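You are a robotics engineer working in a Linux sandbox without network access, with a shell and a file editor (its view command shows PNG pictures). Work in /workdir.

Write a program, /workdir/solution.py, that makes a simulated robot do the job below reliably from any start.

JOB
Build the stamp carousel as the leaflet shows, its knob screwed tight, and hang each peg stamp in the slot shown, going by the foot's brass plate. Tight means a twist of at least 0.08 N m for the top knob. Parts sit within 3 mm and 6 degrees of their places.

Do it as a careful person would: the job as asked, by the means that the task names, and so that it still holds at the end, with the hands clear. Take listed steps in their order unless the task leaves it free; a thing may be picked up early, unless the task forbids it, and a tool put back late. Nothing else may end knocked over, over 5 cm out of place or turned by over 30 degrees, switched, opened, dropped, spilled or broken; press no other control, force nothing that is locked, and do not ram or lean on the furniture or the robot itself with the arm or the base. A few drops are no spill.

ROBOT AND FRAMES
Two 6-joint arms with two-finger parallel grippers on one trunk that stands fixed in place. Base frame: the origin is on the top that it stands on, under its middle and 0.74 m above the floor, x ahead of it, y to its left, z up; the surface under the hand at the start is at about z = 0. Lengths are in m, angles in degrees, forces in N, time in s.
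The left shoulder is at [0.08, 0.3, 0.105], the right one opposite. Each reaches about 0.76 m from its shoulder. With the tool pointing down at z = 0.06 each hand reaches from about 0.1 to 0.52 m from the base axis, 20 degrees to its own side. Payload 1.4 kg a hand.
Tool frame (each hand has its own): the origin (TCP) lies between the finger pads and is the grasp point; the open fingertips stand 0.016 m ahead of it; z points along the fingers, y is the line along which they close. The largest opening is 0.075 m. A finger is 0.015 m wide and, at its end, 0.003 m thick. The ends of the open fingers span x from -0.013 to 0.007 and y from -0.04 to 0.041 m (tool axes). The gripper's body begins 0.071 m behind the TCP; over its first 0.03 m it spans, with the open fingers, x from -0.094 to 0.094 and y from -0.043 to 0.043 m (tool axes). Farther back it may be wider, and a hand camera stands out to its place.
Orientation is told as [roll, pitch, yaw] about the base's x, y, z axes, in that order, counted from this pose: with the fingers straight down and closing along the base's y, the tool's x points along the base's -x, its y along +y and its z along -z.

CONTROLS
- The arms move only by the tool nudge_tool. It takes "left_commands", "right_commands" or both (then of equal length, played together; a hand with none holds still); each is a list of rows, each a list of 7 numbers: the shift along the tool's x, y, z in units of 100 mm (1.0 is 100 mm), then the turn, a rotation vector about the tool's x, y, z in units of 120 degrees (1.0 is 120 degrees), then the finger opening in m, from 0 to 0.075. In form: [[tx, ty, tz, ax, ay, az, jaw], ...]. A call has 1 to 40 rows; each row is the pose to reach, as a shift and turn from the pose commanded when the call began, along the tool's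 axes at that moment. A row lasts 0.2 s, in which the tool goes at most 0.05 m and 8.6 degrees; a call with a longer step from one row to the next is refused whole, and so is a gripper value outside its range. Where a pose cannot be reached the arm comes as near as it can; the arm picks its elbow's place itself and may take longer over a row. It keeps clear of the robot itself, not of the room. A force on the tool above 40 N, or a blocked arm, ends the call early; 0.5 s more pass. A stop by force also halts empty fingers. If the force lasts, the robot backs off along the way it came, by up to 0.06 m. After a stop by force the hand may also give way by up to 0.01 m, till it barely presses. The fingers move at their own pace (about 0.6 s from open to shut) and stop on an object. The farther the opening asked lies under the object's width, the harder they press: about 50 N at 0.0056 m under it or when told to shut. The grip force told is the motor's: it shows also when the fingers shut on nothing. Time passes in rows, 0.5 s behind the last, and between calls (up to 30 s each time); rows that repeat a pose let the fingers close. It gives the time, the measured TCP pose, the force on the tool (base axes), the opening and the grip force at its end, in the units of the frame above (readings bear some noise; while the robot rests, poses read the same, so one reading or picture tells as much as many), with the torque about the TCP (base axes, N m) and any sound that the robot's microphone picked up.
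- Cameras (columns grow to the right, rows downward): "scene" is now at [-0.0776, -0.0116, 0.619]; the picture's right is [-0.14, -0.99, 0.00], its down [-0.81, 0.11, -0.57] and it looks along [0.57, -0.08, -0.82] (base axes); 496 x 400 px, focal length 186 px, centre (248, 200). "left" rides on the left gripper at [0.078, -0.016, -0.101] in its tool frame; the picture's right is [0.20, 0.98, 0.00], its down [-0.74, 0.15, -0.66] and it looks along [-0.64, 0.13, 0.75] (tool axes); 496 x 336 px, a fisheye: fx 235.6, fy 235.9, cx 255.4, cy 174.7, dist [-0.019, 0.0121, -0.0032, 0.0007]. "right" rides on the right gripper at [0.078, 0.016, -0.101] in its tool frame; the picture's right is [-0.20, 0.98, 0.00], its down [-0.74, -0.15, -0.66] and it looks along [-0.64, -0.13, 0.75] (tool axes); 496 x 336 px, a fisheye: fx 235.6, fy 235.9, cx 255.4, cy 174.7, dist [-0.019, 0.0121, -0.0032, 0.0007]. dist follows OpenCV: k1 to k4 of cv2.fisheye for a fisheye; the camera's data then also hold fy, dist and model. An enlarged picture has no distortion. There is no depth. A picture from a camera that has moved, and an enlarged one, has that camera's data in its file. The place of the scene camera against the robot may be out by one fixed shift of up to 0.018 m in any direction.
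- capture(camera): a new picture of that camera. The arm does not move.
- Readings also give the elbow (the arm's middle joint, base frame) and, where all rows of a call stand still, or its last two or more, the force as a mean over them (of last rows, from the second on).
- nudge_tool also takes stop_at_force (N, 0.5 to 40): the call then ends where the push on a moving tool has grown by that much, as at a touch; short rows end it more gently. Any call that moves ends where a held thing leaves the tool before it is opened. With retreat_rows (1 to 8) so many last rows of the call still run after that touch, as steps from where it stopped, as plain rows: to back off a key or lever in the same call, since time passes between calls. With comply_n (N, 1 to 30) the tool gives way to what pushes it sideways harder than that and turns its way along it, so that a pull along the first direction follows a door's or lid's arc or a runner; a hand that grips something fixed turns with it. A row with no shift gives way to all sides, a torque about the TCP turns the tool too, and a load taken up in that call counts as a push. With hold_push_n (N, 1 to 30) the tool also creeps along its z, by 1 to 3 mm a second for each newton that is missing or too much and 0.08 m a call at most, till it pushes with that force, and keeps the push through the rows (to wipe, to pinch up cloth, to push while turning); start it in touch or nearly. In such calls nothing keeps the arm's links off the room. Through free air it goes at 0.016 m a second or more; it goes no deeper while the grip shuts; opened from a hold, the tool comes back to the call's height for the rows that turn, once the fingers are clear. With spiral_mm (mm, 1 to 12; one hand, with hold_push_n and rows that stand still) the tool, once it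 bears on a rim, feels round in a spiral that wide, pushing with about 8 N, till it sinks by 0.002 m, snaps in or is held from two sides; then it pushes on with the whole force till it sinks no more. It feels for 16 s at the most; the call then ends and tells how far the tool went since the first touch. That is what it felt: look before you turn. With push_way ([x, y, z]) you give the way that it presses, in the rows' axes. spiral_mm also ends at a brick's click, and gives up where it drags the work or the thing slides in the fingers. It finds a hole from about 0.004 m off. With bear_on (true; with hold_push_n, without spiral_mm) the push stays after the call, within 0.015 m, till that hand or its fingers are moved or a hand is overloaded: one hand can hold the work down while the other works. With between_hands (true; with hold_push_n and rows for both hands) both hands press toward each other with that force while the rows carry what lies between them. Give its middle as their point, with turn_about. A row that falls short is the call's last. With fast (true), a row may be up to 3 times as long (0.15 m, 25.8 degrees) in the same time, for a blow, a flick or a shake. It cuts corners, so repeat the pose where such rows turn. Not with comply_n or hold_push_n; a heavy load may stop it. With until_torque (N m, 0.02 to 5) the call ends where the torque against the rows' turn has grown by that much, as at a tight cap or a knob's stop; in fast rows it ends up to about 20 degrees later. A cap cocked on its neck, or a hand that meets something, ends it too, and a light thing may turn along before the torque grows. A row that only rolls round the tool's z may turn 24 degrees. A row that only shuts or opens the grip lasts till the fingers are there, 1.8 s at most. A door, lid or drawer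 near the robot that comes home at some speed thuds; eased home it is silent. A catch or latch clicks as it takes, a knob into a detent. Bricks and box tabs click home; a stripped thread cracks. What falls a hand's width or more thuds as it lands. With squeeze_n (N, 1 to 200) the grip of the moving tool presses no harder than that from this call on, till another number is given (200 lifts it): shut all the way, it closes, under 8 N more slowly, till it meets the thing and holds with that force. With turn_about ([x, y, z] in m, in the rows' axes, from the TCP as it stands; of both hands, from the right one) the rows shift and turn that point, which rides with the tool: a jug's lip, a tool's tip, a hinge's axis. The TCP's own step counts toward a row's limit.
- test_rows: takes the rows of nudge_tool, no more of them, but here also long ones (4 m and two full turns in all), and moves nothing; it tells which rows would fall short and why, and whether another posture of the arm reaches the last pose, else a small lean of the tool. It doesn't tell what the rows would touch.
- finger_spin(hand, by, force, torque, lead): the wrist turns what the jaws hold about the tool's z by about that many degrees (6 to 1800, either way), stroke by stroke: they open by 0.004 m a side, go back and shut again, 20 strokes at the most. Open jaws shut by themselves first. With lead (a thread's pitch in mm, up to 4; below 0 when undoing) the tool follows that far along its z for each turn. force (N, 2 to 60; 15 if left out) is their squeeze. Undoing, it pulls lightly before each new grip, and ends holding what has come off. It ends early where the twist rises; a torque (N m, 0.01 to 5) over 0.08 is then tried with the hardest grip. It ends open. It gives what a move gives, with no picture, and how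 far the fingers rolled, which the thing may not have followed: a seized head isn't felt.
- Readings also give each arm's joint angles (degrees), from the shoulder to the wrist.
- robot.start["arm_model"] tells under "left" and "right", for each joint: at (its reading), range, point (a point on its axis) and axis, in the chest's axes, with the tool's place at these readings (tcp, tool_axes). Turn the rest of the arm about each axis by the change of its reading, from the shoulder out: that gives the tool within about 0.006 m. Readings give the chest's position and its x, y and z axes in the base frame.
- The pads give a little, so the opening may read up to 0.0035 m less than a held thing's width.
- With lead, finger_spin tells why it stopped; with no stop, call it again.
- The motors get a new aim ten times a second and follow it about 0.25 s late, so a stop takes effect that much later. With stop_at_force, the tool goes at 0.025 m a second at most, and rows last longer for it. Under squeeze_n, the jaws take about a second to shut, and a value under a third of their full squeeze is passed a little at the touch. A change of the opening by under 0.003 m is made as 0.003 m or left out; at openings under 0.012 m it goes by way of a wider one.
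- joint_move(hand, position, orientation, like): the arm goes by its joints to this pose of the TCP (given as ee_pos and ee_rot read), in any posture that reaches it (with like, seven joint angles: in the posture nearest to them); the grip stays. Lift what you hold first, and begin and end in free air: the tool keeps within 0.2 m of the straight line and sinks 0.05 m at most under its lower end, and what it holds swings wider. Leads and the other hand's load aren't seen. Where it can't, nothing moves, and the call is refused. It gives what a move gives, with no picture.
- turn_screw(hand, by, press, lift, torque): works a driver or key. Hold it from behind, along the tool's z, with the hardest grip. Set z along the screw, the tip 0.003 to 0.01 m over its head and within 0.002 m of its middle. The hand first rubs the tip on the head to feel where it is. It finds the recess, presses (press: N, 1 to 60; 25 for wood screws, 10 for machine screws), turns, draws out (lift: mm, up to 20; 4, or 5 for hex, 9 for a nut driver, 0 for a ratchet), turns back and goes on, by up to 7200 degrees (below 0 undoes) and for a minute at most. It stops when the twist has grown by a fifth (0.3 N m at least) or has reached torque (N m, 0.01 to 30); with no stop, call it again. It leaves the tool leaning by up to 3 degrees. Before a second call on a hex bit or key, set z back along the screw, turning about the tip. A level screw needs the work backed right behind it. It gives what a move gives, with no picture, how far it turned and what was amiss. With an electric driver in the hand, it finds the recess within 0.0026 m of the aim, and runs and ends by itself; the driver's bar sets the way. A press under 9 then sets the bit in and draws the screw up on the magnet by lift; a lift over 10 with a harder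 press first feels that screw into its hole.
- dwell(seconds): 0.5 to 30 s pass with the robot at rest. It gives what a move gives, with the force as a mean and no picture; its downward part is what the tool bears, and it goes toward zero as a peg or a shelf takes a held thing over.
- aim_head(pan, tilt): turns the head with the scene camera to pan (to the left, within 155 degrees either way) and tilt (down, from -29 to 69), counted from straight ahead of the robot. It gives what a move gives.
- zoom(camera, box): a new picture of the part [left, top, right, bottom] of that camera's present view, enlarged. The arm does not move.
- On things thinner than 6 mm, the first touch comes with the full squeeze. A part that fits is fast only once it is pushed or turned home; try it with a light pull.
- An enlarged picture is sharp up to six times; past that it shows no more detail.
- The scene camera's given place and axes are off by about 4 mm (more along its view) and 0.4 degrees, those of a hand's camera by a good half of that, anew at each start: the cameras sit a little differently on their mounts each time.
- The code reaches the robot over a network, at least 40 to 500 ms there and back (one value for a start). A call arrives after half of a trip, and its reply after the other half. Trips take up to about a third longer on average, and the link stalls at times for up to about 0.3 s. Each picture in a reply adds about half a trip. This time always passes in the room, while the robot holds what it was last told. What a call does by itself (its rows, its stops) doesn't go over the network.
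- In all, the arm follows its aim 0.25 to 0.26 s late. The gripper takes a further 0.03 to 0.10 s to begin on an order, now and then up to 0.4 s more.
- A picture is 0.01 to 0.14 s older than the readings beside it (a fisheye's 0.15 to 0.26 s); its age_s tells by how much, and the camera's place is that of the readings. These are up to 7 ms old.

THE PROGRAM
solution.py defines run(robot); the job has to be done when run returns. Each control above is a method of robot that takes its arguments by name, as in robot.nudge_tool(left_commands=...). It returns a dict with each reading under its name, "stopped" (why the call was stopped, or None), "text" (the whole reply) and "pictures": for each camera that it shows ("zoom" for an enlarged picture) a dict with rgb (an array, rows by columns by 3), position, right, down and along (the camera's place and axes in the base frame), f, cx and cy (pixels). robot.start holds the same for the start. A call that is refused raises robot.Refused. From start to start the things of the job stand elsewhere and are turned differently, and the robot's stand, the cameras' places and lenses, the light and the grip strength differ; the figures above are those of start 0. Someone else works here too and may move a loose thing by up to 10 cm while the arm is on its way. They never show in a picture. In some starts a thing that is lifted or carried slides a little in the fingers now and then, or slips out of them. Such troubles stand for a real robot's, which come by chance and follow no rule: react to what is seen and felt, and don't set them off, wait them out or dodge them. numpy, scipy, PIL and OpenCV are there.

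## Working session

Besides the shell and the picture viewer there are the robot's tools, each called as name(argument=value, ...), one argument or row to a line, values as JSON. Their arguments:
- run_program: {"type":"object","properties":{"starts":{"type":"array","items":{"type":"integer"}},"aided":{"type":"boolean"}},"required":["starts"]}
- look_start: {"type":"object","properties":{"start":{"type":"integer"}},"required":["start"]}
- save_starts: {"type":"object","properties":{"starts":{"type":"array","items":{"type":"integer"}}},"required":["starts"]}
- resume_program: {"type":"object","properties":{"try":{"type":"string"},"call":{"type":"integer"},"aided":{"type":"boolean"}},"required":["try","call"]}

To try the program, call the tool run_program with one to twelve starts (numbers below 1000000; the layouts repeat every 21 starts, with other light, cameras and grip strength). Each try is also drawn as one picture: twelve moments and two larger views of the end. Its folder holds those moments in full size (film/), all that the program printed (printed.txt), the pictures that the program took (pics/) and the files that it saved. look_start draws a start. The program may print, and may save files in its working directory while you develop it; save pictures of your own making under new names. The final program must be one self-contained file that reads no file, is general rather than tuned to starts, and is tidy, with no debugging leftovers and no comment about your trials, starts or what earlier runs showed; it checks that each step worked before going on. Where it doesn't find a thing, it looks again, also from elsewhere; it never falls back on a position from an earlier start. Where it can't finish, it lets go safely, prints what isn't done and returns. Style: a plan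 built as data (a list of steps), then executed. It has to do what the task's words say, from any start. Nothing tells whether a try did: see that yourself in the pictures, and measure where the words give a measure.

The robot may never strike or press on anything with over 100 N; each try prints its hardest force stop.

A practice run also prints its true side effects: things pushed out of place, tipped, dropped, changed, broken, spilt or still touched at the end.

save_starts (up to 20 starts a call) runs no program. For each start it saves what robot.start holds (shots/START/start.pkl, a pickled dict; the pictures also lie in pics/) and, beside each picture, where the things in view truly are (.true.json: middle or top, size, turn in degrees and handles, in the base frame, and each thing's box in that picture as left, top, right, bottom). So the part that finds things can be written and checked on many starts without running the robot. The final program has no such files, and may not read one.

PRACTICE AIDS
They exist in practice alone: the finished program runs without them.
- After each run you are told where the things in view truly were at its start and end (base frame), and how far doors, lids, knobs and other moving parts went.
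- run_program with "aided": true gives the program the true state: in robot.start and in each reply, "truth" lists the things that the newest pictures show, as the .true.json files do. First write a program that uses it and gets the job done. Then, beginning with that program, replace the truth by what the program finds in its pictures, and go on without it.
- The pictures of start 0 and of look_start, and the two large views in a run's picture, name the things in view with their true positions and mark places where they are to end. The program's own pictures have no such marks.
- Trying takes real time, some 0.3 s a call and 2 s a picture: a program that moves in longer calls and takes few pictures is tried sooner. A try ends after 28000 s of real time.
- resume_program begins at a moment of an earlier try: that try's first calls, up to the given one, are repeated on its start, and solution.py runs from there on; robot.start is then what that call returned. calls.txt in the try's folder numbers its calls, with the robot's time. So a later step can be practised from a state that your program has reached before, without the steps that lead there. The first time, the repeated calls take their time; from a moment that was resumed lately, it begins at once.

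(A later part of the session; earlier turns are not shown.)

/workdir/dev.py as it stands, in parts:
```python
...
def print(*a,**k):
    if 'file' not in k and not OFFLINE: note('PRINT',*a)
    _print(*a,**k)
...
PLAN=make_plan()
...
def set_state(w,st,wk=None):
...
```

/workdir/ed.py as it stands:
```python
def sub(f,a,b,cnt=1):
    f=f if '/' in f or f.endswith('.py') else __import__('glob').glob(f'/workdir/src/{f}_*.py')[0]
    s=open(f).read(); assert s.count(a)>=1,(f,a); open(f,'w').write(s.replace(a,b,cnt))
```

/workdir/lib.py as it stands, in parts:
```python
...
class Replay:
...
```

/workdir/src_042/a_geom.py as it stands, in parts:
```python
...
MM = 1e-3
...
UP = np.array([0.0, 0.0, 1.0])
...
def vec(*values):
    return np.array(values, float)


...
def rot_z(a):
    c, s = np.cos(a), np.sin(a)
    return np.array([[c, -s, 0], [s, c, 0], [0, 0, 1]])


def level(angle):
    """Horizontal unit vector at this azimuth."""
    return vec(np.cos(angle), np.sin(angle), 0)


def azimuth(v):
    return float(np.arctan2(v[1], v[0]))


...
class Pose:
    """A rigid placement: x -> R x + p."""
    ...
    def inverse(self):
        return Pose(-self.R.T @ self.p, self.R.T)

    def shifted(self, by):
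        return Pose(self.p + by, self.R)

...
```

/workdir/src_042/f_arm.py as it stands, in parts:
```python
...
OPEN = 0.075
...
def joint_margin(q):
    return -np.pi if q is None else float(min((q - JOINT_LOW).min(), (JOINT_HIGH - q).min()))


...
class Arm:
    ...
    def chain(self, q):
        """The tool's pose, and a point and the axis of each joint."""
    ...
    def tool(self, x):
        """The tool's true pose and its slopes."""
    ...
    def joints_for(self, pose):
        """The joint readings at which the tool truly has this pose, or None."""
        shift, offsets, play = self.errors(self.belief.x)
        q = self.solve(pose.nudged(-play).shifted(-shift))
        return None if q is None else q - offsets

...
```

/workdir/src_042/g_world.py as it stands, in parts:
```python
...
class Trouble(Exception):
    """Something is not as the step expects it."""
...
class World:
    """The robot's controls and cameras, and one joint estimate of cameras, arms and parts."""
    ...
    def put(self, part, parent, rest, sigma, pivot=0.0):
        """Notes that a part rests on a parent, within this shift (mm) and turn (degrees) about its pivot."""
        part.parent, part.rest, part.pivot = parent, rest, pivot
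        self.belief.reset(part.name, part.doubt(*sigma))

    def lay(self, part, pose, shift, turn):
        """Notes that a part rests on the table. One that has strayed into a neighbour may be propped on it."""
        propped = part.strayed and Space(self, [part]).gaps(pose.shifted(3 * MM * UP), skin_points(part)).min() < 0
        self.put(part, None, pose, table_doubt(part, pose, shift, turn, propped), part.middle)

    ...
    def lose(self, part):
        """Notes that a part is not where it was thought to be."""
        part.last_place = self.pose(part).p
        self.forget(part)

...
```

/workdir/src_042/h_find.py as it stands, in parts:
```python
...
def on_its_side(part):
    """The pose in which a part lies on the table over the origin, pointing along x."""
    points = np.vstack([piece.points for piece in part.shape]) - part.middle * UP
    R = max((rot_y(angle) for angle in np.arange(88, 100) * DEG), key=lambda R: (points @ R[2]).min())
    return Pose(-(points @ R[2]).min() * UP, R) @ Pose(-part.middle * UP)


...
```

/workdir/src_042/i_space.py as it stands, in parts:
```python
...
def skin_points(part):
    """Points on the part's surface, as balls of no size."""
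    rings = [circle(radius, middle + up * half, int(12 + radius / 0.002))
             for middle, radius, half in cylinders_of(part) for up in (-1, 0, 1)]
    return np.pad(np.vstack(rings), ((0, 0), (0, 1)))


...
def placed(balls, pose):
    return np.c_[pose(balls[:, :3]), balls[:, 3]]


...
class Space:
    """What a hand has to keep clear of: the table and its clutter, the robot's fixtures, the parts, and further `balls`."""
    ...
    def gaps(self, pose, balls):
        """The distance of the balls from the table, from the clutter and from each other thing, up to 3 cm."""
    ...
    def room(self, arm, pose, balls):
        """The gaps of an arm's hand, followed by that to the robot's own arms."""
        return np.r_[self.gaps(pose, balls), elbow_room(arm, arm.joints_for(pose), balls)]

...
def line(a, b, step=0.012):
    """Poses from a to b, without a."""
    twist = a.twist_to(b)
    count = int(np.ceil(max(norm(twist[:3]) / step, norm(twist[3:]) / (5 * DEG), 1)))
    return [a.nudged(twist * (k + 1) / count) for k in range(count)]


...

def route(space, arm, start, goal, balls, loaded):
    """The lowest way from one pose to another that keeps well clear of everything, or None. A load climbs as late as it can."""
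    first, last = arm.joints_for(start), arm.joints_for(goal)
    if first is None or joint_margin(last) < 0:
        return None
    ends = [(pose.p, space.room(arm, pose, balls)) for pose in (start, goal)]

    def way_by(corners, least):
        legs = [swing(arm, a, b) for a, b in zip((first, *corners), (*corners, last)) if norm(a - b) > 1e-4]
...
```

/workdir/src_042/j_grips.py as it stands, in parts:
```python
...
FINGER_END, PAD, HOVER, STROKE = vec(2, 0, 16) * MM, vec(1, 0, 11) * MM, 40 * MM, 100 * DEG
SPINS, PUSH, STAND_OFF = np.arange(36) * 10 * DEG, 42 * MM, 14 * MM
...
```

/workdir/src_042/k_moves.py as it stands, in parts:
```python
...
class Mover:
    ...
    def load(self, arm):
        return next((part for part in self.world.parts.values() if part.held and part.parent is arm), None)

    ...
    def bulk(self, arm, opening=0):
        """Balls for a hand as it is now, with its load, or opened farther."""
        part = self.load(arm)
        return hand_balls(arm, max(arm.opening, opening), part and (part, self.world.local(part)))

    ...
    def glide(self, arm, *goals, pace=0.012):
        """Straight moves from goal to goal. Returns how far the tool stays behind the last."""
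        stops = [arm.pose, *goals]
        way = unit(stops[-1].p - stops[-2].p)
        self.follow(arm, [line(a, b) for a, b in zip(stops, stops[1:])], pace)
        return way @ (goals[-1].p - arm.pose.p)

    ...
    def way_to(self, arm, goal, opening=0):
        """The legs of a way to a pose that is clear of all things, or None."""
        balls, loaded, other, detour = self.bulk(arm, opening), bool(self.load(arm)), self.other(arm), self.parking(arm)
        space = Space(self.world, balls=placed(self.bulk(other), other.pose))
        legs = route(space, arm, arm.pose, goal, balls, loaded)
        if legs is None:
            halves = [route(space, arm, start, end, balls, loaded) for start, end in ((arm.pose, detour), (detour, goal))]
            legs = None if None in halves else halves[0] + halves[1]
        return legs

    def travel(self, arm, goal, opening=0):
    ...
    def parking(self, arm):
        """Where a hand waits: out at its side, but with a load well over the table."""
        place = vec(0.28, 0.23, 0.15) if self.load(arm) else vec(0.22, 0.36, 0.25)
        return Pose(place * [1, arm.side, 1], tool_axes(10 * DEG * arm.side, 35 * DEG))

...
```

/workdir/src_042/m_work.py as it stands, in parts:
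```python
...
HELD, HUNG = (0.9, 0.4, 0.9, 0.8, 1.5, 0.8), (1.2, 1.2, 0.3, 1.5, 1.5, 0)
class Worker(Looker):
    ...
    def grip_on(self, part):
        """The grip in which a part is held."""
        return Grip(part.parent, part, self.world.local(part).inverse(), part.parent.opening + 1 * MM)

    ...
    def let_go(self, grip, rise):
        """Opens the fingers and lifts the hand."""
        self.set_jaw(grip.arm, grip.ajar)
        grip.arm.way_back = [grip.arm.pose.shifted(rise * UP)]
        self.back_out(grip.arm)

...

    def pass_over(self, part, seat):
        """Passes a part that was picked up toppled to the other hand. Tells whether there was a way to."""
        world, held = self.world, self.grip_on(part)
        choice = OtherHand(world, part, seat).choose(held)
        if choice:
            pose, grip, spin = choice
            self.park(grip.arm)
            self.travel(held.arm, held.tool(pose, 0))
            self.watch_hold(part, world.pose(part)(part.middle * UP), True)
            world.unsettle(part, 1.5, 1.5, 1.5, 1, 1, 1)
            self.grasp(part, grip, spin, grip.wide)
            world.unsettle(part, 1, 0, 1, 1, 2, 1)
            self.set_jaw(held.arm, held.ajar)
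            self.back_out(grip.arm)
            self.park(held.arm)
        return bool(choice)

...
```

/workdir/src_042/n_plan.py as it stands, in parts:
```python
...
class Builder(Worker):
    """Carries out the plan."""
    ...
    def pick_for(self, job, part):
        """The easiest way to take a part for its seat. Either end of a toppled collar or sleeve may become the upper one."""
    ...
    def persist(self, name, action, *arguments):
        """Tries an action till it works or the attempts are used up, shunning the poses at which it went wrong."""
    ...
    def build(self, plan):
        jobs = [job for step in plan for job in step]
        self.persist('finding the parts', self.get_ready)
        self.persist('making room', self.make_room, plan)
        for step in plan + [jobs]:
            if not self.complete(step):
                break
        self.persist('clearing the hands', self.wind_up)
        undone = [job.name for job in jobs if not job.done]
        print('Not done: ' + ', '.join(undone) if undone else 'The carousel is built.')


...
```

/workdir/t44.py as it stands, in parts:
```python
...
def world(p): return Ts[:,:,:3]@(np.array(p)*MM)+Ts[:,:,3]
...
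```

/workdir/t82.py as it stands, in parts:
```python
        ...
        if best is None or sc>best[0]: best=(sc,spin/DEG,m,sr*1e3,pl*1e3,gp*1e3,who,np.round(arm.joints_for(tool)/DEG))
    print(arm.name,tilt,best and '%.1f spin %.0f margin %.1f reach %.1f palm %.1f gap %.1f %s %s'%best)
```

```bash
cd /workdir && cat src/g_world.py src/l_look.py
```

```text
# ---------------------------------------------------------------- what the robot believes

SCENE_DOUBT = [10 * MM] * 3 + [0.4 * DEG] * 3


class Trouble(Exception):
    """Something is not as the step expects it."""


def caught(pose):
    """Whether a loose part at this pose is caught at the spindle's top."""
    return bool(pose.p[2] > DIM['foot']['z1'] * MM)


def table_doubt(part, pose, shift, turn, propped=False):
    leaning = vec(1.5, 6, 6) * (propped or caught(pose))
    return [shift, shift, *leaning, turn if part.keyed or abs(pose.axis[2]) < 0.5 else 0]


class Part:
    """A part rests on its parent: the table (None), another part, or the arm that holds it."""

    def __init__(self, name):
        self.name, self.kind, self.shape = name, kind_of(name), shape_of(name)
        self.parent, self.rest, self.pivot, self.last_place = None, None, 0.0, None
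        self.middle = max(piece.points[:, 2].max() for piece in self.shape) / 2
        self.keyed, self.reversible = name in ('foot', 'lwheel', 'swheel'), self.kind in ('collar', 'sleeve')

    @property
    def known(self):
        return self.rest is not None and (not isinstance(self.parent, Part) or self.parent.known)

    @property
    def loose(self):
        return self.known and self.parent is None

    @property
    def strayed(self):
        """It is a small part that got lost at some time, and so it may have toppled."""
        return self.last_place is not None and not self.keyed

    @property
    def perched(self):
        """It has come to rest on a disc or on the carousel, not on the table."""
        return self.loose and min(self.rest(piece.points)[:, 2].min() for piece in self.shape) > 2 * MM

    @property
    def held(self):
        return self.known and isinstance(self.parent, Arm)

    @property
    def mounted(self):
        return self.rest is not None and isinstance(self.parent, Part)

    @property
    def slack(self):
        """How far a touch may move the part on its parent."""
        if self.parent is None:
            return self.doubt(*table_doubt(self, self.rest, 2, 2))
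        if self.held:
            return self.doubt(3, 0.3, 3, 1.5, 7, 1.5)
        if self.parent.name == 'foot' and not self.keyed:
            return self.doubt(0.1, 0.1, 0.6, 0.1, 0.1, 0)
        return self.doubt(1, 1, 0.4, 1, 1, 2 * self.keyed)

    def doubt(self, *sigma):
        """The covariance of a shift (mm) and a turn (degrees) about the point at which the part is held or hangs."""
        mix = np.diag(np.repeat([MM, DEG], 3) * sigma)
        mix[:3, 3:] = skew(self.rest.axis * self.pivot) @ mix[3:, 3:]
        return mix @ mix.T


class Sighting:
    """A picture, made ready for fitting."""

    def __init__(self, camera, view, white):
        self.camera, self.view = camera, view
        self.image = cv2.GaussianBlur((view.rgb / white).astype(np.float32), (0, 0), 0.6)


def table_colour(view):
    """The table's colour in a picture: the lighter of the untinted pixels where the table should be."""
    grid = table_grid(((0.12, 0.52), (-0.3, 0.3)), 4 * MM).reshape(-1, 3)
    X = view.stated.inverse()(grid)
    uv = view.project(X)
    colours = sample(view.rgb.astype(np.float32), uv[view.shows(uv) & (X[:, 2] > 0)])
    tint = colours / colours.mean(1, keepdims=True).clip(1)
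    colours = colours[np.linalg.norm(tint - np.median(tint, 0), axis=1) < 0.1]
    light = colours.mean(1)
    return np.median(colours[(light >= np.percentile(light, 45)) & (light <= np.percentile(light, 90))], 0)


class World:
    """The robot's controls and cameras, and one joint estimate of cameras, arms and parts."""

    def __init__(self, robot):
        self.robot, self.belief = robot, Belief()
        self.belief.reset('scene', SCENE_DOUBT)
        self.arms = {name: Arm(name, self.belief, robot.start) for name in ('left', 'right')}
        self.parts = {name: Part(name) for name in PART_NAMES}
        for name in PART_NAMES:
            self.belief.reset(name, np.zeros(6))
        self.foot = self.parts['foot']
        self.white, self.full_view, self.clutter, self.fence = {}, {}, [], fence_around([(0.5, 0.3), (0.5, -0.3)])
        self.bound_for = {}

    def call(self, control, **arguments):
        try:
            reply = getattr(self.robot, control)(**arguments)
        except self.robot.Refused as refusal:
            raise Trouble(f'{control} was refused: {refusal}') from None
        if 'left_ee_pos' in reply:
            for arm in self.arms.values():
                arm.read(reply)
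        return reply

    # -- poses

    def frames(self, x):
        """Pose and slopes of the table (None), both tools and every known part."""
        frames = {None: (Pose(), np.zeros((6, len(x))))}
        frames.update({arm: arm.tool(x) for arm in self.arms.values()})
        for part in self.parts.values():
            if part.known:
                frames[part] = carried(frames[part.parent], part.rest, x, self.belief.at[part.name])
        return frames

    def pose(self, thing):
        if thing and not thing.known:
            raise Trouble(f'{thing.name} is not found')
        return self.frames(self.belief.x)[thing][0]

    def local(self, part):
        """A part's pose on its parent."""
        return part.rest.nudged(self.belief.x[self.belief.at[part.name]])

    def put(self, part, parent, rest, sigma, pivot=0.0):
        """Notes that a part rests on a parent, within this shift (mm) and turn (degrees) about its pivot."""
        part.parent, part.rest, part.pivot = parent, rest, pivot
        self.belief.reset(part.name, part.doubt(*sigma))

    def lay(self, part, pose, shift, turn):
        """Notes that a part rests on the table. One that has strayed into a neighbour may be propped on it."""
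        propped = part.strayed and Space(self, [part]).gaps(pose.shifted(3 * MM * UP), skin_points(part)).min() < 0
        self.put(part, None, pose, table_doubt(part, pose, shift, turn, propped), part.middle)

    def unsettle(self, part, *sigma):
        """Notes that a part may have moved on its parent by this shift (mm) and turn (degrees)."""
        self.belief.loosen(part.name, part.doubt(*sigma))

    def lose(self, part):
        """Notes that a part is not where it was thought to be."""
        part.last_place = self.pose(part).p
        self.forget(part)

    def forget(self, part):
        part.parent, part.rest = None, None

    @contextmanager
    def supposing(self):
        """Within it parts may be put elsewhere; afterwards all is as before."""
        x, P = self.belief.x.copy(), self.belief.P.copy()
        places = {part: (part.parent, part.rest, part.pivot) for part in self.parts.values()}
        try:
            yield
        finally:
            self.belief.x, self.belief.P = x, P
            for part, place in places.items():
                part.parent, part.rest, part.pivot = place

    def unknown(self):
        return [part for part in self.parts.values() if part.rest is None]

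    def camera(self, name, view, x):
        if name == 'scene':
            return carried((Pose(), np.zeros((6, len(x)))), view.stated, x, self.belief.at['scene'])
        arm = self.arms[name]
        return carried(arm.tool(x), Pose(arm.mount.p, arm.reading.R.T @ view.stated.R), x, self.belief.at[name + ' eye'])

    def bodies(self, camera, x):
        frames = self.frames(x)
        bodies = {part.name: (part.shape, *frames[part]) for part in self.parts.values() if part.known}
        for arm in self.arms.values():
            bodies.update(arm.bodies(frames[arm], own_camera=arm.name == camera))
        return bodies

    # -- pictures

    def sighting(self, camera, view):
        if camera not in self.white:
            self.white[camera] = table_colour(view)
        return Sighting(camera, view, self.white[camera])

    def capture(self, camera):
        self.full_view[camera] = View(self.call('capture', camera=camera)['pictures'][camera])
        return self.sighting(camera, self.full_view[camera])

    def enlarge(self, camera, low, high):
        return self.call('zoom', camera=camera, box=[float(v) for v in (*low, *high)])['pictures']['zoom']

    def zoom(self, camera, point, width):
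        """An enlarged picture that shows about this width around a point."""
        view = self.full_view[camera]
        if camera == 'scene':
            place = self.camera(camera, view, self.belief.x)[0]
        else:
            arm = self.arms[camera]
            place = arm.pose @ arm.mount.nudged(self.belief.x[self.belief.at[camera + ' eye']])
        X = place.inverse()(point)
        half = np.clip(width * view.f[0] / norm(X), 83, 300) / 2 * vec(1, view.height / view.width if camera == 'scene' else 1)
        centre = np.clip(view.project(X), half, vec(view.width, view.height) - half)
        return self.sighting(camera, View(self.enlarge(camera, centre - half, centre + half)))

    def panorama(self):
        """The whole work area in six enlarged pictures of the scene camera, joined."""
        view = self.full_view['scene']
        size = vec(view.width, view.height) * view.f[0] / 1080
        corner = view.project(view.stated.inverse()(vec(0.29, 0, 0))) - size * [1.5, 1]
        tiles = [[self.enlarge('scene', corner + size * [i, j], corner + size * [i + 1, j + 1]) for i in range(3)]
                 for j in range(2)]
        joined = np.vstack([np.hstack([tile['rgb'] for tile in row]) for row in tiles])
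        return self.sighting('scene', View(dict(tiles[0][0], rgb=joined)))

    def fit(self, sighting, names, P=None, aligned=False):
        return fit_picture(self.belief.x, self.belief.P if P is None else P, sighting.view, sighting.image,
                           lambda x: self.camera(sighting.camera, sighting.view, x), lambda x: self.bodies(sighting.camera, x),
                           names, aligned)

    def fit_alone(self, sighting, part):
        """How well a part suits a picture if nothing else may move, and its best pose on its parent. Learns nothing."""
        at, alone = self.belief.at[part.name], np.zeros_like(self.belief.P)
        alone[at, at] = self.belief.P[at, at]
        x, _, tallies = self.fit(sighting, [part.name], alone)
        return tallies.get(part.name, Tally()), part.rest.nudged(x[at])

    def measure(self, sighting, names=None, aligned=False):
        """Learns from a picture. Returns {name: True or False} for the bodies that it confirms or refutes."""
        names = names or [part.name for part in self.parts.values() if part.known]
        x, P, tallies = self.fit(sighting, names, aligned=aligned)
        poor = [name for name, tally in tallies.items() if tally.share < 0.6]
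        if poor:
            good, nudged = [name for name in tallies if name not in poor], {}
            for name in poor:
                if name in self.parts and tallies[name].count > 10:
                    slack = {name: self.parts[name].slack}
                    loosened = self.belief.loosened({**nudged, **slack})
                    tally = self.fit(sighting, good + [name], loosened, aligned)[2].get(name, Tally())
                    if tally.share > max(0.7, tallies[name].share + 0.15) and tally.found > 10:
                        good, nudged, tallies[name] = good + [name], {**nudged, **slack}, tally
            trusted = [name for name in tallies if tallies[name].share > 0.5]
            x, P, _ = self.fit(sighting, trusted, self.belief.loosened(nudged), aligned)
        self.belief.x, self.belief.P = x, P
        return {name: bool(tally.share > 0.5) for name, tally in tallies.items()
                if tally.share > 0.5 and tally.found > 5 or tally.share < 0.35 and tally.against > max(6, 0.45 * tally.count)}
# ---------------------------------------------------------------- looking

# Places from which the left hand's camera overlooks the table: x, y, z, yaw, tilt. The right hand's are mirrored.
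LOOKOUTS = ((0.24, 0.22, 0.19, -45, 18), (0.39, 0.18, 0.19, -80, 29), (0.36, 0.09, 0.21, 10, 26),
            (0.23, 0.02, 0.19, -10, 22), (0.21, 0.12, 0.18, -85, 18))


class Looker(Mover):
    """Keeps track of where the parts are. `steady` holds those that were looked for anew and found where they had been."""

    def __init__(self, world):
        super().__init__(world)
        self.steady = set()

    def seek(self, sighting):
        """Looks in a picture for the missing parts, and closer where a hand's wide view leaves a doubt. Returns such places."""
        world, missing = self.world, self.world.unknown()
        leads = Finder(world, sighting, WORK_AREA).find(missing, 0.66) if missing else []
        for part, place in leads:
            if sighting.camera != 'scene' and not part.known:
                self.finder_at(sighting.camera, place).find([part], 0.64)
        refound = [part for part in missing if part.known and part.last_place is not None]
        self.steady -= set(missing)
        self.steady |= {part for part in refound if norm(world.pose(part).p - part.last_place) < 4 * MM}
        return [place for _, place in leads]

    def finder_at(self, camera, place):
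        """A finder for an enlarged picture of one place."""
        return Finder(self.world, self.world.zoom(camera, place, 0.13), place[:2, None] + vec(-0.045, 0.045))

    def review(self, sighting):
        """Learns from a picture and seeks the loose parts that have left their places. Returns those."""
        world = self.world
        seen = world.measure(sighting)
        built = [seen.get(part.name) for part in world.parts.values() if part.mounted or part is world.foot]
        seen['foot'] = any(built) or False not in built
        gone = [part for part in world.parts.values() if part.loose and seen.get(part.name) is False and part not in self.steady]
        for part in gone:
            world.lose(part)
        if gone:
            self.seek(sighting)
        return [part for part in gone if part not in self.steady]

    def look(self, arm):
        """A look round before the hand goes in among the parts."""
        moved = self.review(self.world.capture(arm.name))
        if moved:
            raise Trouble(' and '.join(part.name for part in moved) + ' not found in its place')

    def hover(self, arm, tool, opening):
        """Brings one open hand to a pose, with the other out of the way unless it holds something out, and looks round."""
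        if not self.load(self.other(arm)):
            self.park(self.other(arm))
        self.travel(arm, tool, opening)
        self.look(arm)

    def peer(self, arm, part, point, width=0.085):
        """A close look at a point. Tells whether the part is where it is thought to be: True, False, or None for unclear."""
        return self.world.measure(self.world.zoom(arm.name, point, width)).get(part.name)

    def lookouts(self):
        """Arms and poses from which their cameras overlook the table."""
        for arm, (x, y, z, yaw, tilt) in product(self.arms, LOOKOUTS):
            pose = Pose([x, y * arm.side, z], tool_axes(yaw * arm.side * DEG, tilt * DEG))
            if Space(self.world).gaps(pose, hand_balls(arm, OPEN)).min() > 15 * MM and joint_margin(arm.joints_for(pose)) > DEG:
                yield arm, pose

    def viewpoints(self, point, without=()):
        """Arms and poses from which their cameras have close sights of a point, from different sides, the freest first."""
        space, options, views = Space(self.world, without), [], []
        for arm, yaw, back, tilt in product(self.arms, SPINS[::2], (0, 0.04, 0.08), (22, 44)):
            tool = Pose(point + 0.075 * UP - back * level(yaw), tool_axes(yaw, tilt * DEG))
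            cost = unease(arm, [(space, tool, hand_balls(arm, OPEN))]) + 6 * space.screening(tool(arm.mount.p), point)
            options.append((cost + back / 0.02 + tilt / 10, arm, tool, unit(tool(arm.mount.p) - point)))
        for cost, arm, tool, sight in sorted(options, key=lambda option: option[0]):
            if cost < np.inf and all(sight @ other < 0.7 for *_, other in views):
                views.append((arm, tool, sight))
        return [view[:2] for view in views]

    def search_round(self, leads):
        """Arms and poses for a search: close to the doubtful places, over the table, and all round the foot."""
        world = self.world
        yield from (view for place in leads for view in self.viewpoints(place)[:1])
        yield from self.lookouts()
        for angle in SPINS[2::4] if world.foot.known else ():
            yield from self.viewpoints(world.pose(world.foot).p + 0.075 * level(angle) + 0.013 * UP)[:1]

    def look_from(self, arm, pose):
        self.park(self.other(arm))
        self.travel(arm, pose, OPEN)
        return self.world.capture(arm.name)

    def get_ready(self):
        """Finds the parts, and learns where the cameras and hands truly are."""
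        world = self.world
        world.call('aim_head', pan=0, tilt=55)
        self.park_both()
        world.capture('scene')
        self.seek(world.panorama())
        for part in world.parts.values():
            if part.known:
                world.lay(part, world.pose(part), 2.5, 1.5)
        world.belief.reset('scene', SCENE_DOUBT, world.belief.x[world.belief.at['scene']])
        for arm, pose in self.lookouts():
            sighting = self.look_from(arm, pose)
            world.measure(sighting, ['rim 1', 'rim -1'])
            world.measure(sighting)
            self.seek(sighting)
        self.survey()
        if not world.foot.known:
            raise Trouble('the foot is not found')
        world.fence = fence_around([world.pose(part).p[:2] for part in world.parts.values() if part.known])

    def survey(self):
        """Looks over the table from the head, and from the hands as long as a part is missing."""
        self.park_both()
        sighting = self.world.panorama()
        self.review(sighting)
        leads = self.seek(sighting)
        if not any(part.keyed for part in self.world.unknown()):
            self.world.clutter = Finder(self.world, sighting, WORK_AREA).clutter()
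        for arm, pose in self.search_round(leads) if self.world.unknown() else ():
            if not self.load(arm):
                sighting = self.look_from(arm, pose)
                self.world.measure(sighting)
                self.seek(sighting)
                if not self.world.unknown():
                    break
        self.park_both()

    def examine(self, part):
        """Looks closely at a part that may have toppled, and again from another side: one outline can suit several poses."""
        world, middle, guesses = self.world, self.world.pose(part)(part.middle * UP), []
        views = self.viewpoints(middle, [part]) if part.strayed and part not in self.steady else []
        for (arm, tool), least in zip(views, (0.45, 0.85)):
            self.steady.add(part)
            self.hover(arm, tool, OPEN)
            world.lose(part)
            guesses = self.finder_at(arm.name, middle).ranking(part, guesses)
            if not guesses or guesses[0][0] < least:
                raise Trouble(f'{part.name} is not under the hand')
            world.lay(part, guesses[0][1], 3, 5)

    def square_hole(self, wheel):
        """Looks which way the wheel's square hole is turned; eight slots leave that open by 45 degrees."""
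        world, top = self.world, DIM[wheel.name]['h'] * MM
        views = self.viewpoints(world.pose(wheel)(wheel.middle * UP), [wheel])
        if not views:
            raise Trouble(f'{wheel.name} is out of reach')
        arm, tool = views[0]
        self.hover(arm, tool, OPEN)
        sighting = world.zoom(arm.name, world.pose(wheel)(top * UP), 0.05)
        world.measure(sighting)
        camera = world.camera(arm.name, sighting.view, world.belief.x)[0]
        ring = np.array([circle(radius * MM, top, 64) for radius in (4.7, 5.0, 5.3)])
        light = sample(sighting.image, sighting.view.project((camera.inverse() @ world.pose(wheel))(ring))).mean((0, 2))
        if light @ np.cos(4 * np.arange(64) * 2 * np.pi / 64) < 0:
            wheel.rest = wheel.rest @ Pose(R=rot_z(np.pi / 4))
```

```bash
cd /workdir && cat src/f_arm.py lib.py t101.py ed.py; ls runs/040_start81 | head -50 | tr '\n' ' '; grep -n "CHECKPOINT" runs/040_start81/dev.txt | tail -12
```

```text
# ---------------------------------------------------------------- the arms

DOWN = np.diag([-1.0, 1.0, -1.0])
WRIST_TO_TOOL = np.array([[0, 0, 1.0], [0, 1, 0], [-1, 0, 0]])
JOINT_LOW, JOINT_HIGH = vec(-148, -88, 2, -88, 2, -118) * DEG, vec(173, 118, 175, 88, 178, 118) * DEG
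UPPER_ARM, FOREARM, WRIST, TOOL = 0.264, vec(0.245, 0, 0.06), 0.074, vec(0.1664, 0, -0.044)
BACKLASH = 0.08 * DEG
PLAY = vec(0.55 * MM, 0.55 * MM, 0.55 * MM, 0.16 * DEG, 0.16 * DEG, 0.16 * DEG)
OPEN = 0.075


def tool_axes(yaw, tilt):
    """Fingers pointing down, leaning by `tilt` toward `yaw`, and closing level."""
    return rot_z(yaw) @ rot_y(-tilt) @ DOWN


def joint_margin(q):
    return -np.pi if q is None else float(min((q - JOINT_LOW).min(), (JOINT_HIGH - q).min()))


def spare_reach(q):
    """How much farther the arm could stretch."""
    return (UPPER_ARM + norm(FOREARM)) * (1 - np.cos((q[2] - np.arctan2(FOREARM[2], FOREARM[0])) / 2))


def carried(parent, rest, x=None, at=None):
    """Pose and slopes of a thing that sits at `rest` on a parent (pose, slopes), off by the unknowns x[at]."""
    pose = parent[0] @ (rest if at is None else rest.nudged(x[at]))
    slopes = parent[1].copy()
    slopes[:3] -= skew(pose.p - parent[0].p) @ slopes[3:]
    if at is not None:
        slopes[:3, at.start:at.start + 3] += parent[0].R
        slopes[3:, at.start + 3:at.stop] += parent[0].R
    return pose, slopes


class Arm:
    """An arm's kinematics, its last readings, and how its true pose differs from them."""

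    def __init__(self, name, belief, start):
        self.name, self.belief = name, belief
        self.side = 1 if name == 'left' else -1
        self.shoulder = vec(0.06, 0.3 * self.side, 0.105)
        belief.reset(name, [5 * MM, 5 * MM, 3 * MM] + list(vec(0.6, 0.8, 0.8, 1.8, 1.5, 3.0) * DEG))
        belief.reset(name + ' play', PLAY)
        belief.reset(name + ' eye', [2.2 * MM] * 3 + [0.25 * DEG] * 3)
        self.lag, self.base_angle = 0.0, 0.0
        self.read(start)
        self.command, self.droop, self.jaw = self.reading, np.zeros(6), OPEN
        self.target, self.way_back, self.mishaps, self.held_width = None, [], [], 0.0
        self.mount = self.reading.inverse() @ View(start['pictures'][name]).stated
        self.shapes = dict(palm=palm_shape(self.side), finger={s: finger_shape(s) for s in (1, -1)},
                           rim={s: rim_shape(s) for s in (1, -1)})

    def chain(self, q):
        """The tool's pose, and a point and the axis of each joint."""
        s = -self.side
        R = rot_z(s * q[0])
        points, axes = [self.shoulder, self.shoulder + 0.02 * R[:, 0]], [s * UP] + [R[:, 1]] * 3
        for angle, link in ((q[1], UPPER_ARM * UP), (q[2] - np.pi / 2, FOREARM), (q[3], vec(WRIST, 0, 0))):
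            R = R @ rot_y(angle)
            points.append(points[-1] + R @ link)
        axes.append(-s * R[:, 2])
        R = R @ rot_z(-s * (q[4] - np.pi / 2))
        axes.append(s * R[:, 0])
        R = R @ rot_x(s * q[5])
        return Pose(points[-1] + R @ TOOL, R @ WRIST_TO_TOOL), np.array(points + points[-1:]), np.array(axes)

    def solve(self, pose):
        """The joint angles of a tool pose, or None where it is too far."""
        s = -self.side
        M = pose.R @ WRIST_TO_TOOL.T
        wrist = pose.p - M @ TOOL - self.shoulder
        heading = azimuth(wrist)
        M = rot_z(-heading) @ M
        pitch = np.arctan2(-M[2, 0], M[0, 0])
        r, z = np.hypot(wrist[0], wrist[1]) - 0.02 - WRIST * np.cos(pitch), wrist[2] + WRIST * np.sin(pitch)
        a, b, d = UPPER_ARM, norm(FOREARM), np.hypot(r, z)
        if not 0.03 < d < a + b - 0.002:
            return None
        lean = np.arctan2(r, z) - np.arccos((a * a + d * d - b * b) / (2 * a * d))
        elbow = np.pi - np.arccos((a * a + b * b - d * d) / (2 * a * b)) + np.arctan2(FOREARM[2], FOREARM[0])
        return vec(s * heading, lean, elbow, pitch - lean - elbow + np.pi / 2,
                   np.pi / 2 - s * np.arcsin(np.clip(M[1, 0], -1, 1)), s * np.arctan2(-M[1, 2], M[1, 1]))

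    def read(self, reply):
        R = Rotation.from_euler('xyz', reply[self.name + '_ee_rot'], degrees=True).as_matrix() @ DOWN
        self.reading = Pose(reply[self.name + '_ee_pos'], R)
        self.joints = self.solve(self.reading)
        if self.joints is None:
            self.joints = np.delete(reply[self.name + '_joint angles'], 2) * DEG
        self.opening, self.force = reply[self.name + '_grip_width'], norm(reply[self.name + '_wrist_force'])
        self.pass_through(self.joints)

    def pass_through(self, q):
        """Follows the base joint's backlash."""
        if abs(q[0] - self.base_angle) > BACKLASH:
            self.lag = float(np.clip(self.lag - (q[0] - self.base_angle), -BACKLASH, BACKLASH))
            self.base_angle = q[0]

    def errors(self, x):
        own = x[self.belief.at[self.name]]
        return own[:3], own[3:] + vec(self.lag, 0, 0, 0, 0, 0), x[self.belief.at[self.name + ' play']]

    def tool(self, x):
        """The tool's true pose and its slopes."""
        shift, offsets, play = self.errors(x)
        pose, points, axes = self.chain(self.joints + offsets)
        slopes, first = np.zeros((6, len(x))), self.belief.at[self.name].start
        slopes[:3, first:first + 3] = np.eye(3)
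        slopes[:, first + 3:first + 9] = np.c_[np.cross(axes, pose.p - points), axes].T
        slopes[:, self.belief.at[self.name + ' play']] = np.eye(6)
        return pose.shifted(shift).nudged(play), slopes

    @property
    def pose(self):
        return self.tool(self.belief.x)[0]

    @property
    def aim(self):
        """The reading at which the arm should come to rest under its present command."""
        return self.command.nudged(self.droop)

    def joints_for(self, pose):
        """The joint readings at which the tool truly has this pose, or None."""
        shift, offsets, play = self.errors(self.belief.x)
        q = self.solve(pose.nudged(-play).shifted(-shift))
        return None if q is None else q - offsets

    def pose_at(self, q):
        shift, offsets, play = self.errors(self.belief.x)
        return self.chain(q + offsets)[0].shifted(shift).nudged(play)

    def bodies(self, tool, own_camera):
        """The hand as a camera sees it."""
        bodies = {f'{self.name} palm': (self.shapes['palm'][:1 if own_camera else None], *tool)}
        for s in (1, -1):
            finger = carried(tool, Pose([0, s * self.opening / 2, 0]))
            bodies[f'{self.name} finger {s}'] = (self.shapes['finger'][s], *finger)
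            if own_camera:
                bodies[f'rim {s}'] = (self.shapes['rim'][s], *finger)
        return bodies
import os; os.environ['OMP_NUM_THREADS']='1'; os.environ['OPENBLAS_NUM_THREADS']='1'
import pickle,json,glob,sys,time
for f in sorted(glob.glob('/workdir/'+os.environ.get('SRC','src')+'/*.py')): exec(compile(open(f).read(),f,'exec'))
from mont import mont
exec(compile(open('/workdir/dev.py').read(),'dev.py','exec'))
np.set_printoptions(precision=2,suppress=True,linewidth=200)
U=np.repeat([1e3,57.3],3)
def truth(start):
    out={}
    for t in json.load(open(f'/workdir/shots/{start}/pics/000_scene.true.json'))['things']:
        n=t['name']; w=n.split()
        k='foot' if 'foot' in n else w[1] if 'collar' in n or 'sleeve' in n or 'stamp' in n else n[0]+'wheel'
        if k in('collar','sleeve'): k+='2' if k+'1' in out else '1'
        out[k]=Pose([t['centre'][0],t['centre'][1],0],rot_z((t['yaw']-90)*DEG))
    return out
class Replay:
    class Refused(Exception): pass
    def __init__(s,run):
        s.dir=f'/workdir/runs/{run}'; s.log=pickle.load(open(s.dir+'/log.pkl','rb')); s.n=0
        files=iter(sorted((f for f in glob.glob(s.dir+'/pics/*.png') if not os.path.basename(f).startswith('000_')),key=lambda f:int(os.path.basename(f).split('_')[0])))
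        files=list(files); extra=len(files)-sum(len(e[2]['pictures']) for e in s.log); files=iter(files[extra:] if 0<extra<=3 and os.path.exists(s.dir+'/first.txt') else files)
        s.files={(n+1,c):next(files,None) for n,e in enumerate(s.log) for c in e[2]['pictures']}
        f=s.dir+'/start.pkl'
        s.start=pickle.load(open(f if os.path.exists(f) else f'/workdir/shots/{run.split("start")[1]}/start.pkl','rb'))
    def reply(s,n):
        name,kw,r,_=s.log[n-1]; r=dict(r)
        r['pictures']={c:dict(p,rgb=cv2.imread(s.files[n,c])[:,:,::-1]) for c,p in r['pictures'].items()}
        return r
    def __getattr__(s,name):
        def g(**kw):
            s.n+=1; assert s.log[s.n-1][0]==name,(s.n,name,s.log[s.n-1][0]); return s.reply(s.n)
        return g
def overlay(w,s,scale=1,gamma=0.7,label=False):
    view=s.view; im=(255*(view.rgb[:,:,::-1]/255.)**gamma).astype('u1'); im=cv2.resize(im,None,fx=scale,fy=scale,interpolation=cv2.INTER_CUBIC)
    x=w.belief.x; seen=set()
    for o in outlines(view,w.camera(s.camera,view,x)[0],{k:b[:2] for k,b in w.bodies(s.camera,x).items()}):
        if o.piece.material=='robot' or o.piece.kind=='rim': continue
        for p in o.uv[o.free]: cv2.circle(im,tuple(np.round(((p+.5)*scale-.5)*8).astype(int)),6,(0,255,0),-1,cv2.LINE_AA,3)
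        if label and o.name not in seen: cv2.putText(im,o.name,tuple((o.uv.max(0)*scale).astype(int)),0,0.5,(0,255,255),1); seen.add(o.name)
    return im

def snapshot(run,n,_c={}):
    """World and sighting as they were just before the measure at call n."""
    if run not in _c: _c[run]=Replay(run)
    R=_c[run]; st=pickle.load(open(f'{R.dir}/m/{n:04d}.pkl','rb')); w=World(R); set_state(w,st)
    first=int(open(R.dir+'/first.txt').read()) if os.path.exists(R.dir+'/first.txt') else 0
    pic=list(R.reply(n-first)['pictures'].values())[0]
    return w,w.sighting(st['camera'],View(pic)),st['names']
def snaps(run): return sorted(int(os.path.basename(f)[:-4]) for f in glob.glob(f'/workdir/runs/{run}/m/*.pkl'))
def verdicts(w,s,names,scale=1,gamma=0.6):
    view=s.view; im=(255*(view.rgb[:,:,::-1]/255.)**gamma).astype('u1'); im=cv2.resize(im,None,fx=scale,fy=scale,interpolation=cv2.INTER_CUBIC)
    x=w.belief.x; cam,cs=w.camera(s.camera,view,x); B=w.bodies(s.camera,x); seen=outlines(view,cam,{k:b[:2] for k,b in B.items()})
    for name in names:
        ps=[o for o in seen if o.name==name and o.free.any()]
        if not ps: continue
        t=Trace(view,name,ps,cam,cs,*B[name][1:]); t.search(s.image,4); t.evidence(0*x,0)
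        for p,f,a in zip(t.uv,t.support>0.15,t.alien): cv2.circle(im,tuple(np.round(((p+.5)*scale-.5)*8).astype(int)),9,(0,255,0) if f else (0,0,255) if a else (0,255,255),-1,cv2.LINE_AA,3)
    return im
from t99 import *
for n in [i+1 for i,e in enumerate(R.log) if e[0]=='capture' and e[1]['camera']!='scene' and i<91]:
    w,z=st(n); c=w.parts['collar2']; w.forget(c); c.last_place=0*UP
    g=Finder(w,z,WORK_AREA).ranking(c); out=[]
    for s,p in g:
        m=p(c.middle*UP)
        if all(norm(m-o)>0.02 for _,o in out): out.append((s,m))
    print(n,' '.join(f'{s:.2f}@{(m*1e3).round()}' for s,m in out))
def sub(f,a,b,cnt=1):
    f=f if '/' in f or f.endswith('.py') else __import__('glob').glob(f'/workdir/src/{f}_*.py')[0]
    s=open(f).read(); assert s.count(a)>=1,(f,a); open(f,'w').write(s.replace(a,b,cnt))
calls.txt ck119.pkl ck141.pkl ck160.pkl ck181.pkl ck205.pkl ck264.pkl ck286.pkl ck308.pkl ck329.pkl ck332.pkl ck359.pkl ck39.pkl ck40.pkl ck401.pkl ck423.pkl ck445.pkl ck466.pkl ck488.pkl ck491.pkl ck534.pkl ck65.pkl ck655.pkl ck658.pkl ck659.pkl ck88.pkl dev.txt film film.png log.pkl m pics printed.txt solution.py start.pkl 355:CHECKPOINT 332 the inspection
384:CHECKPOINT 359 the upper sleeve
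425:CHECKPOINT 401 the small wheel
449:CHECKPOINT 423 the small brown stamp
473:CHECKPOINT 445 the small white stamp
496:CHECKPOINT 466 the small black stamp
520:CHECKPOINT 488 the small grey stamp
524:CHECKPOINT 491 the inspection
566:CHECKPOINT 534 the upper collar
689:CHECKPOINT 655 the knob
693:CHECKPOINT 658 the inspection
695:CHECKPOINT 659 clearing the hands
```

```bash
cd /workdir && cat > t102.py <<'EOF'
# toppled parts near the rim: is there a way on after the lift?
from lib import *
run='040_start81'; R=Replay(run); st=pickle.load(open(f'{R.dir}/ck466.pkl','rb'))
def setarm(a,pose,opening):
    q=a.joints_for(pose); a.joints=q; a.reading=a.chain(q)[0]; a.opening=opening
seed=int(sys.argv[1]); N=int(sys.argv[2]); rng=np.random.default_rng(seed); stuck=0; picked=0
jobs={j.name:j for s in PLAN for j in s}
for i in range(N):
    w=World(R); k=Builder(w); set_state(w,st,k)
    for a in k.arms: setarm(a,k.parking(a),OPEN)
    name,job=[('grey','the small grey stamp'),('grey','the small grey stamp'),('knob','the knob'),('collar','the upper collar')][i%4]
    part=w.parts[name] if name!='collar' else next(p for p in w.parts.values() if p.kind=='collar' and not p.mounted)
    foot=w.pose(w.foot).p; r=rng.uniform(0.085,0.118); ang=rng.uniform(-np.pi,np.pi); yaw=rng.uniform(-np.pi,np.pi)
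    if i==0: r,ang,yaw=0.107,azimuth(vec(-0.035,-0.101,0)),azimuth(vec(0.035,0.101,0))
    rest=Pose(R=rot_z(yaw))@(on_its_side(part) if name=='grey' or rng.random()<0.5 else Pose()); m=rest(part.middle*UP)
    pose=rest.shifted((foot+r*level(ang)-m)*[1,1,0]); part.last_place=foot; w.lay(part,pose,2,3)
    if Space(w,[part]).gaps(pose.shifted(3*MM*UP),skin_points(part)).min()<0: continue
    t=time.time(); pick=k.pick_for(jobs[job],part)
    if not pick: print(i,name,'r %.0f'%(r*1e3),'no pick'); continue
    picked+=1; a=pick.grip.arm; tool=pick.grip.tool(w.pose(part),pick.spin); held=tool.inverse()@w.pose(part); w.put(part,a,held,HELD,pick.grip.pivot)
    lifted=tool.shifted(pick.way_out+HOVER*UP+rng.normal(0,1,3)*MM)
    if a.joints_for(lifted) is None: print(i,'unreach'); continue
    setarm(a,lifted,pick.grip.width); t=time.time()
    legs=k.way_to(a,k.parking(a)); stuck+=legs is None
    sp=Space(w); g=sp.room(a,a.pose,k.bulk(a))[1:].min()
    least=None if legs is None else min(sp.room(a,p,k.bulk(a))[1:].min() for l in legs for p in l)*1e3
    print(i,name,'r %.0f'%(r*1e3),a.name,'out',pick.way_out*1e3,'gap %.1f'%(g*1e3),'STUCK' if legs is None else 'ok legs %d least %.1f'%(len(legs),least),'%.1fs'%(time.time()-t),flush=True)
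print('picked',picked,'stuck',stuck)
EOF
(timeout 550 python3 t102.py 0 60 > a.txt 2>&1 &) ; timeout 550 python3 t102.py 1 60 > b.txt 2>&1; sleep 5; grep -h "STUCK\|picked\|Error" a.txt b.txt; head -12 a.txt; grep -c "no pick" a.txt b.txt
```

```text
38 knob r 88 left out [-27.97   1.35   0.  ] gap 1.2 STUCK 0.1s
picked 26 stuck 0
0 grey r 107 right out [-2.62 -7.56  0.  ] gap 9.2 ok legs 2 least 9.8 0.0s
1 grey r 105 no pick
2 knob r 116 left out [0. 0. 0.] gap 18.8 ok legs 2 least 18.5 0.0s
3 collar r 113 no pick
4 grey r 86 right out [-18.64 -20.89   0.  ] gap 6.3 ok legs 2 least 5.4 0.1s
5 grey r 118 right out [0. 0. 0.] gap 22.7 ok legs 3 least 17.4 0.1s
6 knob r 89 no pick
7 collar r 101 right out [0. 0. 0.] gap 12.7 ok legs 3 least 13.2 0.1s
8 grey r 96 right out [ 12.41 -10.09   0.  ] gap 5.6 ok legs 2 least 6.4 0.0s
9 grey r 112 left out [0. 0. 0.] gap 6.4 ok legs 2 least 4.9 0.1s
10 knob r 90 no pick
11 collar r 87 no pick
a.txt:30
b.txt:33
```

```bash
cd /workdir && ls runs/043_start94/film; ls runs/043_start94/pics | sort -n | tail -3; python3 - <<'EOF'
import glob,os,cv2,numpy as np
ims=[]
for s in range(93,105):
    fs=sorted((f for f in glob.glob(f'runs/043_start{s}/pics/*.png')),key=lambda f:int(os.path.basename(f).split('_')[0]))
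    im=cv2.imread(fs[-1]); im=cv2.resize(im,(400,323),interpolation=cv2.INTER_AREA); im=(255*(im/255.)**0.7).astype('u1')
    cv2.putText(im,str(s),(5,22),0,0.7,(0,255,255),2); ims.append(im)
cv2.imwrite('o.png',np.vstack([np.hstack(ims[i:i+4]) for i in range(0,12,4)]))
EOF
```

```text
00_0s.png
01_46s.png
02_89s.png
03_143s.png
04_206s.png
05_309s.png
06_482s.png
07_662s.png
08_860s.png
09_1010s.png
10_1188s.png
11_1336s.png
732_zoom.png
738_zoom.json
738_zoom.png
```

View /workdir/o.png

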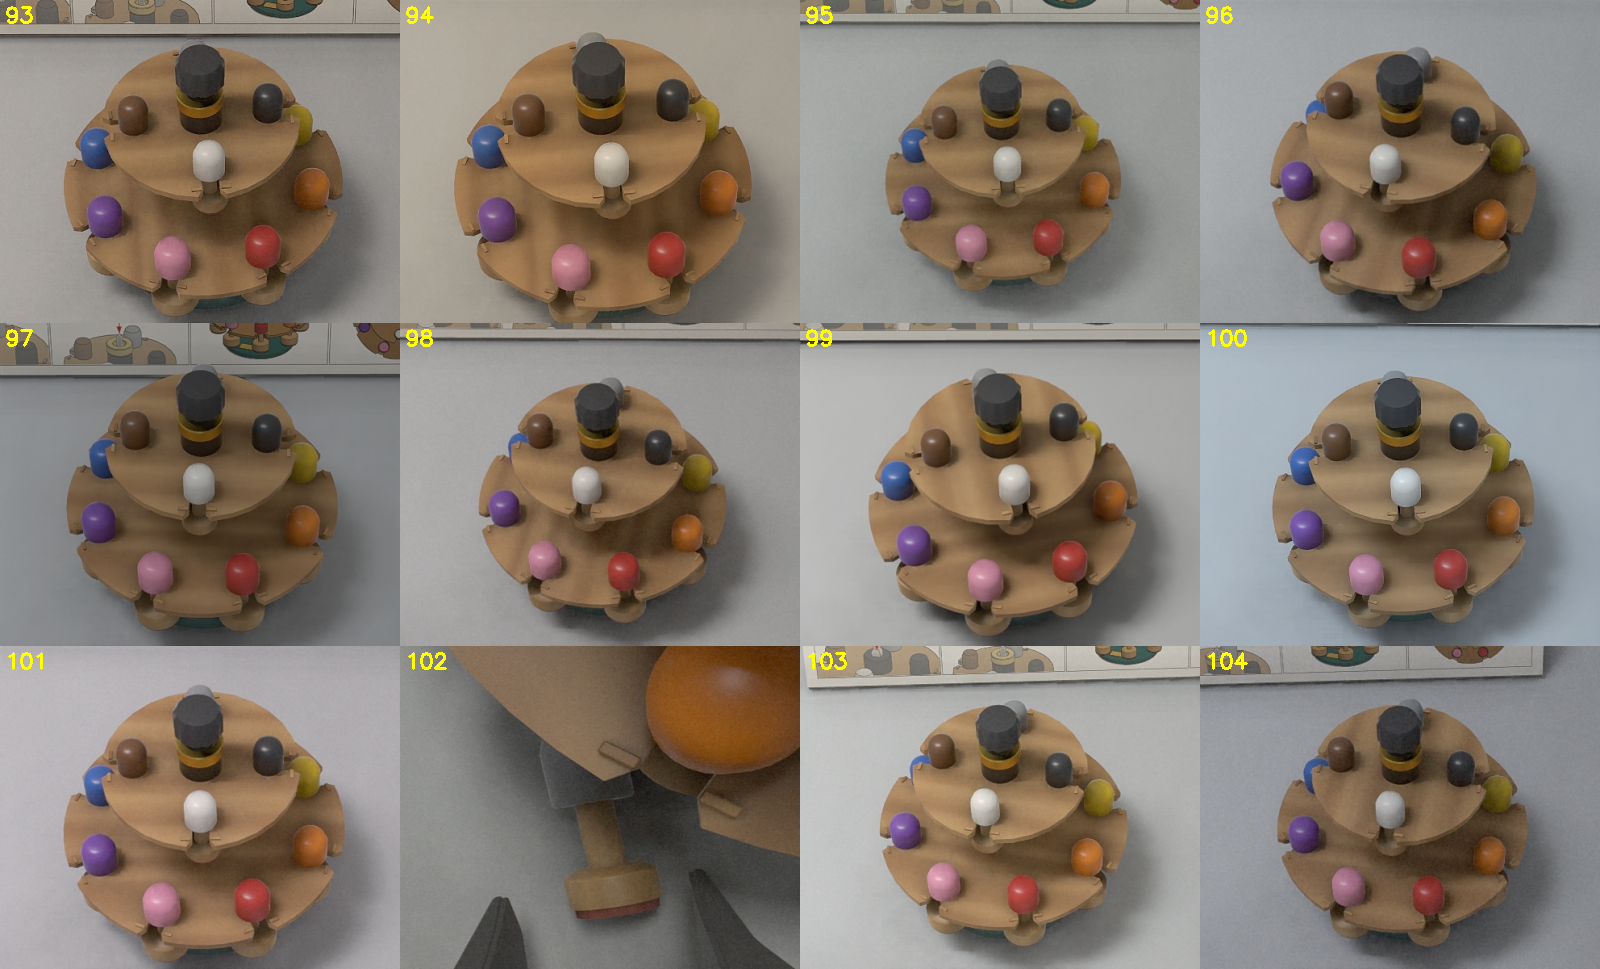

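```bash
cd /workdir && cat > p47.py <<'EOF'
from ed import sub
sub('i','''def route(space, arm, start, goal, balls, loaded):''','''def sidesteps(space, arm, start, balls):
    """Short straight ways out of a tight place, on which the hand comes no nearer to anything, the roomiest first."""
    now, ways = space.room(arm, start, balls), []
    for angle, rise in product(SPINS[::3], (0, 0.015, -0.008)) if now[1:].min() < 0.012 else ():
        way = line(start, start.shifted(0.025 * level(angle) + rise * UP), 3 * MM)
        if min(joint_margin(arm.joints_for(pose)) for pose in way) > 0:
            gaps = np.array([space.room(arm, pose, balls) for pose in way])
            if np.all(gaps > np.minimum(now - 0.5 * MM, 4 * MM)):
                ways.append((gaps[-1, 1:].min() + gaps[1, 1:].min(), way))
    yield from (way for _, way in sorted(ways, key=lambda option: -option[0])[:3])


def route(space, arm, start, goal, balls, loaded):''')
sub('k','''        """The legs of a way to a pose that is clear of all things, or None."""
        balls, loaded, other, detour = self.bulk(arm, opening), bool(self.load(arm)), self.other(arm), self.parking(arm)
        space = Space(self.world, balls=placed(self.bulk(other), other.pose))
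        legs = route(space, arm, arm.pose, goal, balls, loaded)
        if legs is None:
            halves = [route(space, arm, start, end, balls, loaded) for start, end in ((arm.pose, detour), (detour, goal))]
            legs = None if None in halves else halves[0] + halves[1]
        return legs
''','''        """The legs of a way to a pose that is clear of all things, or None. It may need a sidestep or a detour."""
        balls, loaded, other = self.bulk(arm, opening), bool(self.load(arm)), self.other(arm)
        space = Space(self.world, balls=placed(self.bulk(other), other.pose))
        for step in chain([[]], sidesteps(space, arm, arm.pose, balls)):
            for detour in [], [self.parking(arm)]:
                stops = [step[-1] if step else arm.pose, *detour, goal]
                stages = [route(space, arm, start, end, balls, loaded) for start, end in zip(stops, stops[1:])]
                if None not in stages:
                    return sum(stages, [step] if step else [])
        return None
''')
sub('m','''    def pass_over(self, part, seat):''','''    def let_down(self, part):
        """The last resort for a held part: it goes straight down to the table, as it is held, and is left there."""
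        grip, balls = self.grip_on(part), self.bulk(part.parent)
        top = grip.arm.pose
        bottom = top.shifted(-(top(balls[:, :3])[:, 2] - balls[:, 3]).min() * UP)
        if min(Space(self.world).gaps(pose, balls)[1:].min() for pose in line(top, bottom)) < 0:
            raise Trouble(f'there is no room under {part.name}')
        self.glide(grip.arm, bottom, pace=0.006)
        self.world.lose(part)
        self.let_go(grip, HOVER)

    def pass_over(self, part, seat):''')
sub('n','''        self.persist('clearing the hands', self.wind_up)
''','''        self.persist('clearing the hands', self.wind_up)
        for part in filter(None, map(self.load, self.arms)):
            self.persist('letting go', self.let_down, part)
''')
EOF
python3 p47.py; grep -n "^import\|^from" src/a_geom.py; grep -n "chain" src/*.py | grep -v "\.chain\|def chain"
```

```text
7:from contextlib import contextmanager
8:from itertools import product
10:import cv2
11:import numpy as np
12:from scipy.spatial import ConvexHull
13:from scipy.spatial.distance import cdist
14:from scipy.spatial.transform import Rotation
src/k_moves.py:101:        for step in chain([[]], sidesteps(space, arm, arm.pose, balls)):
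```

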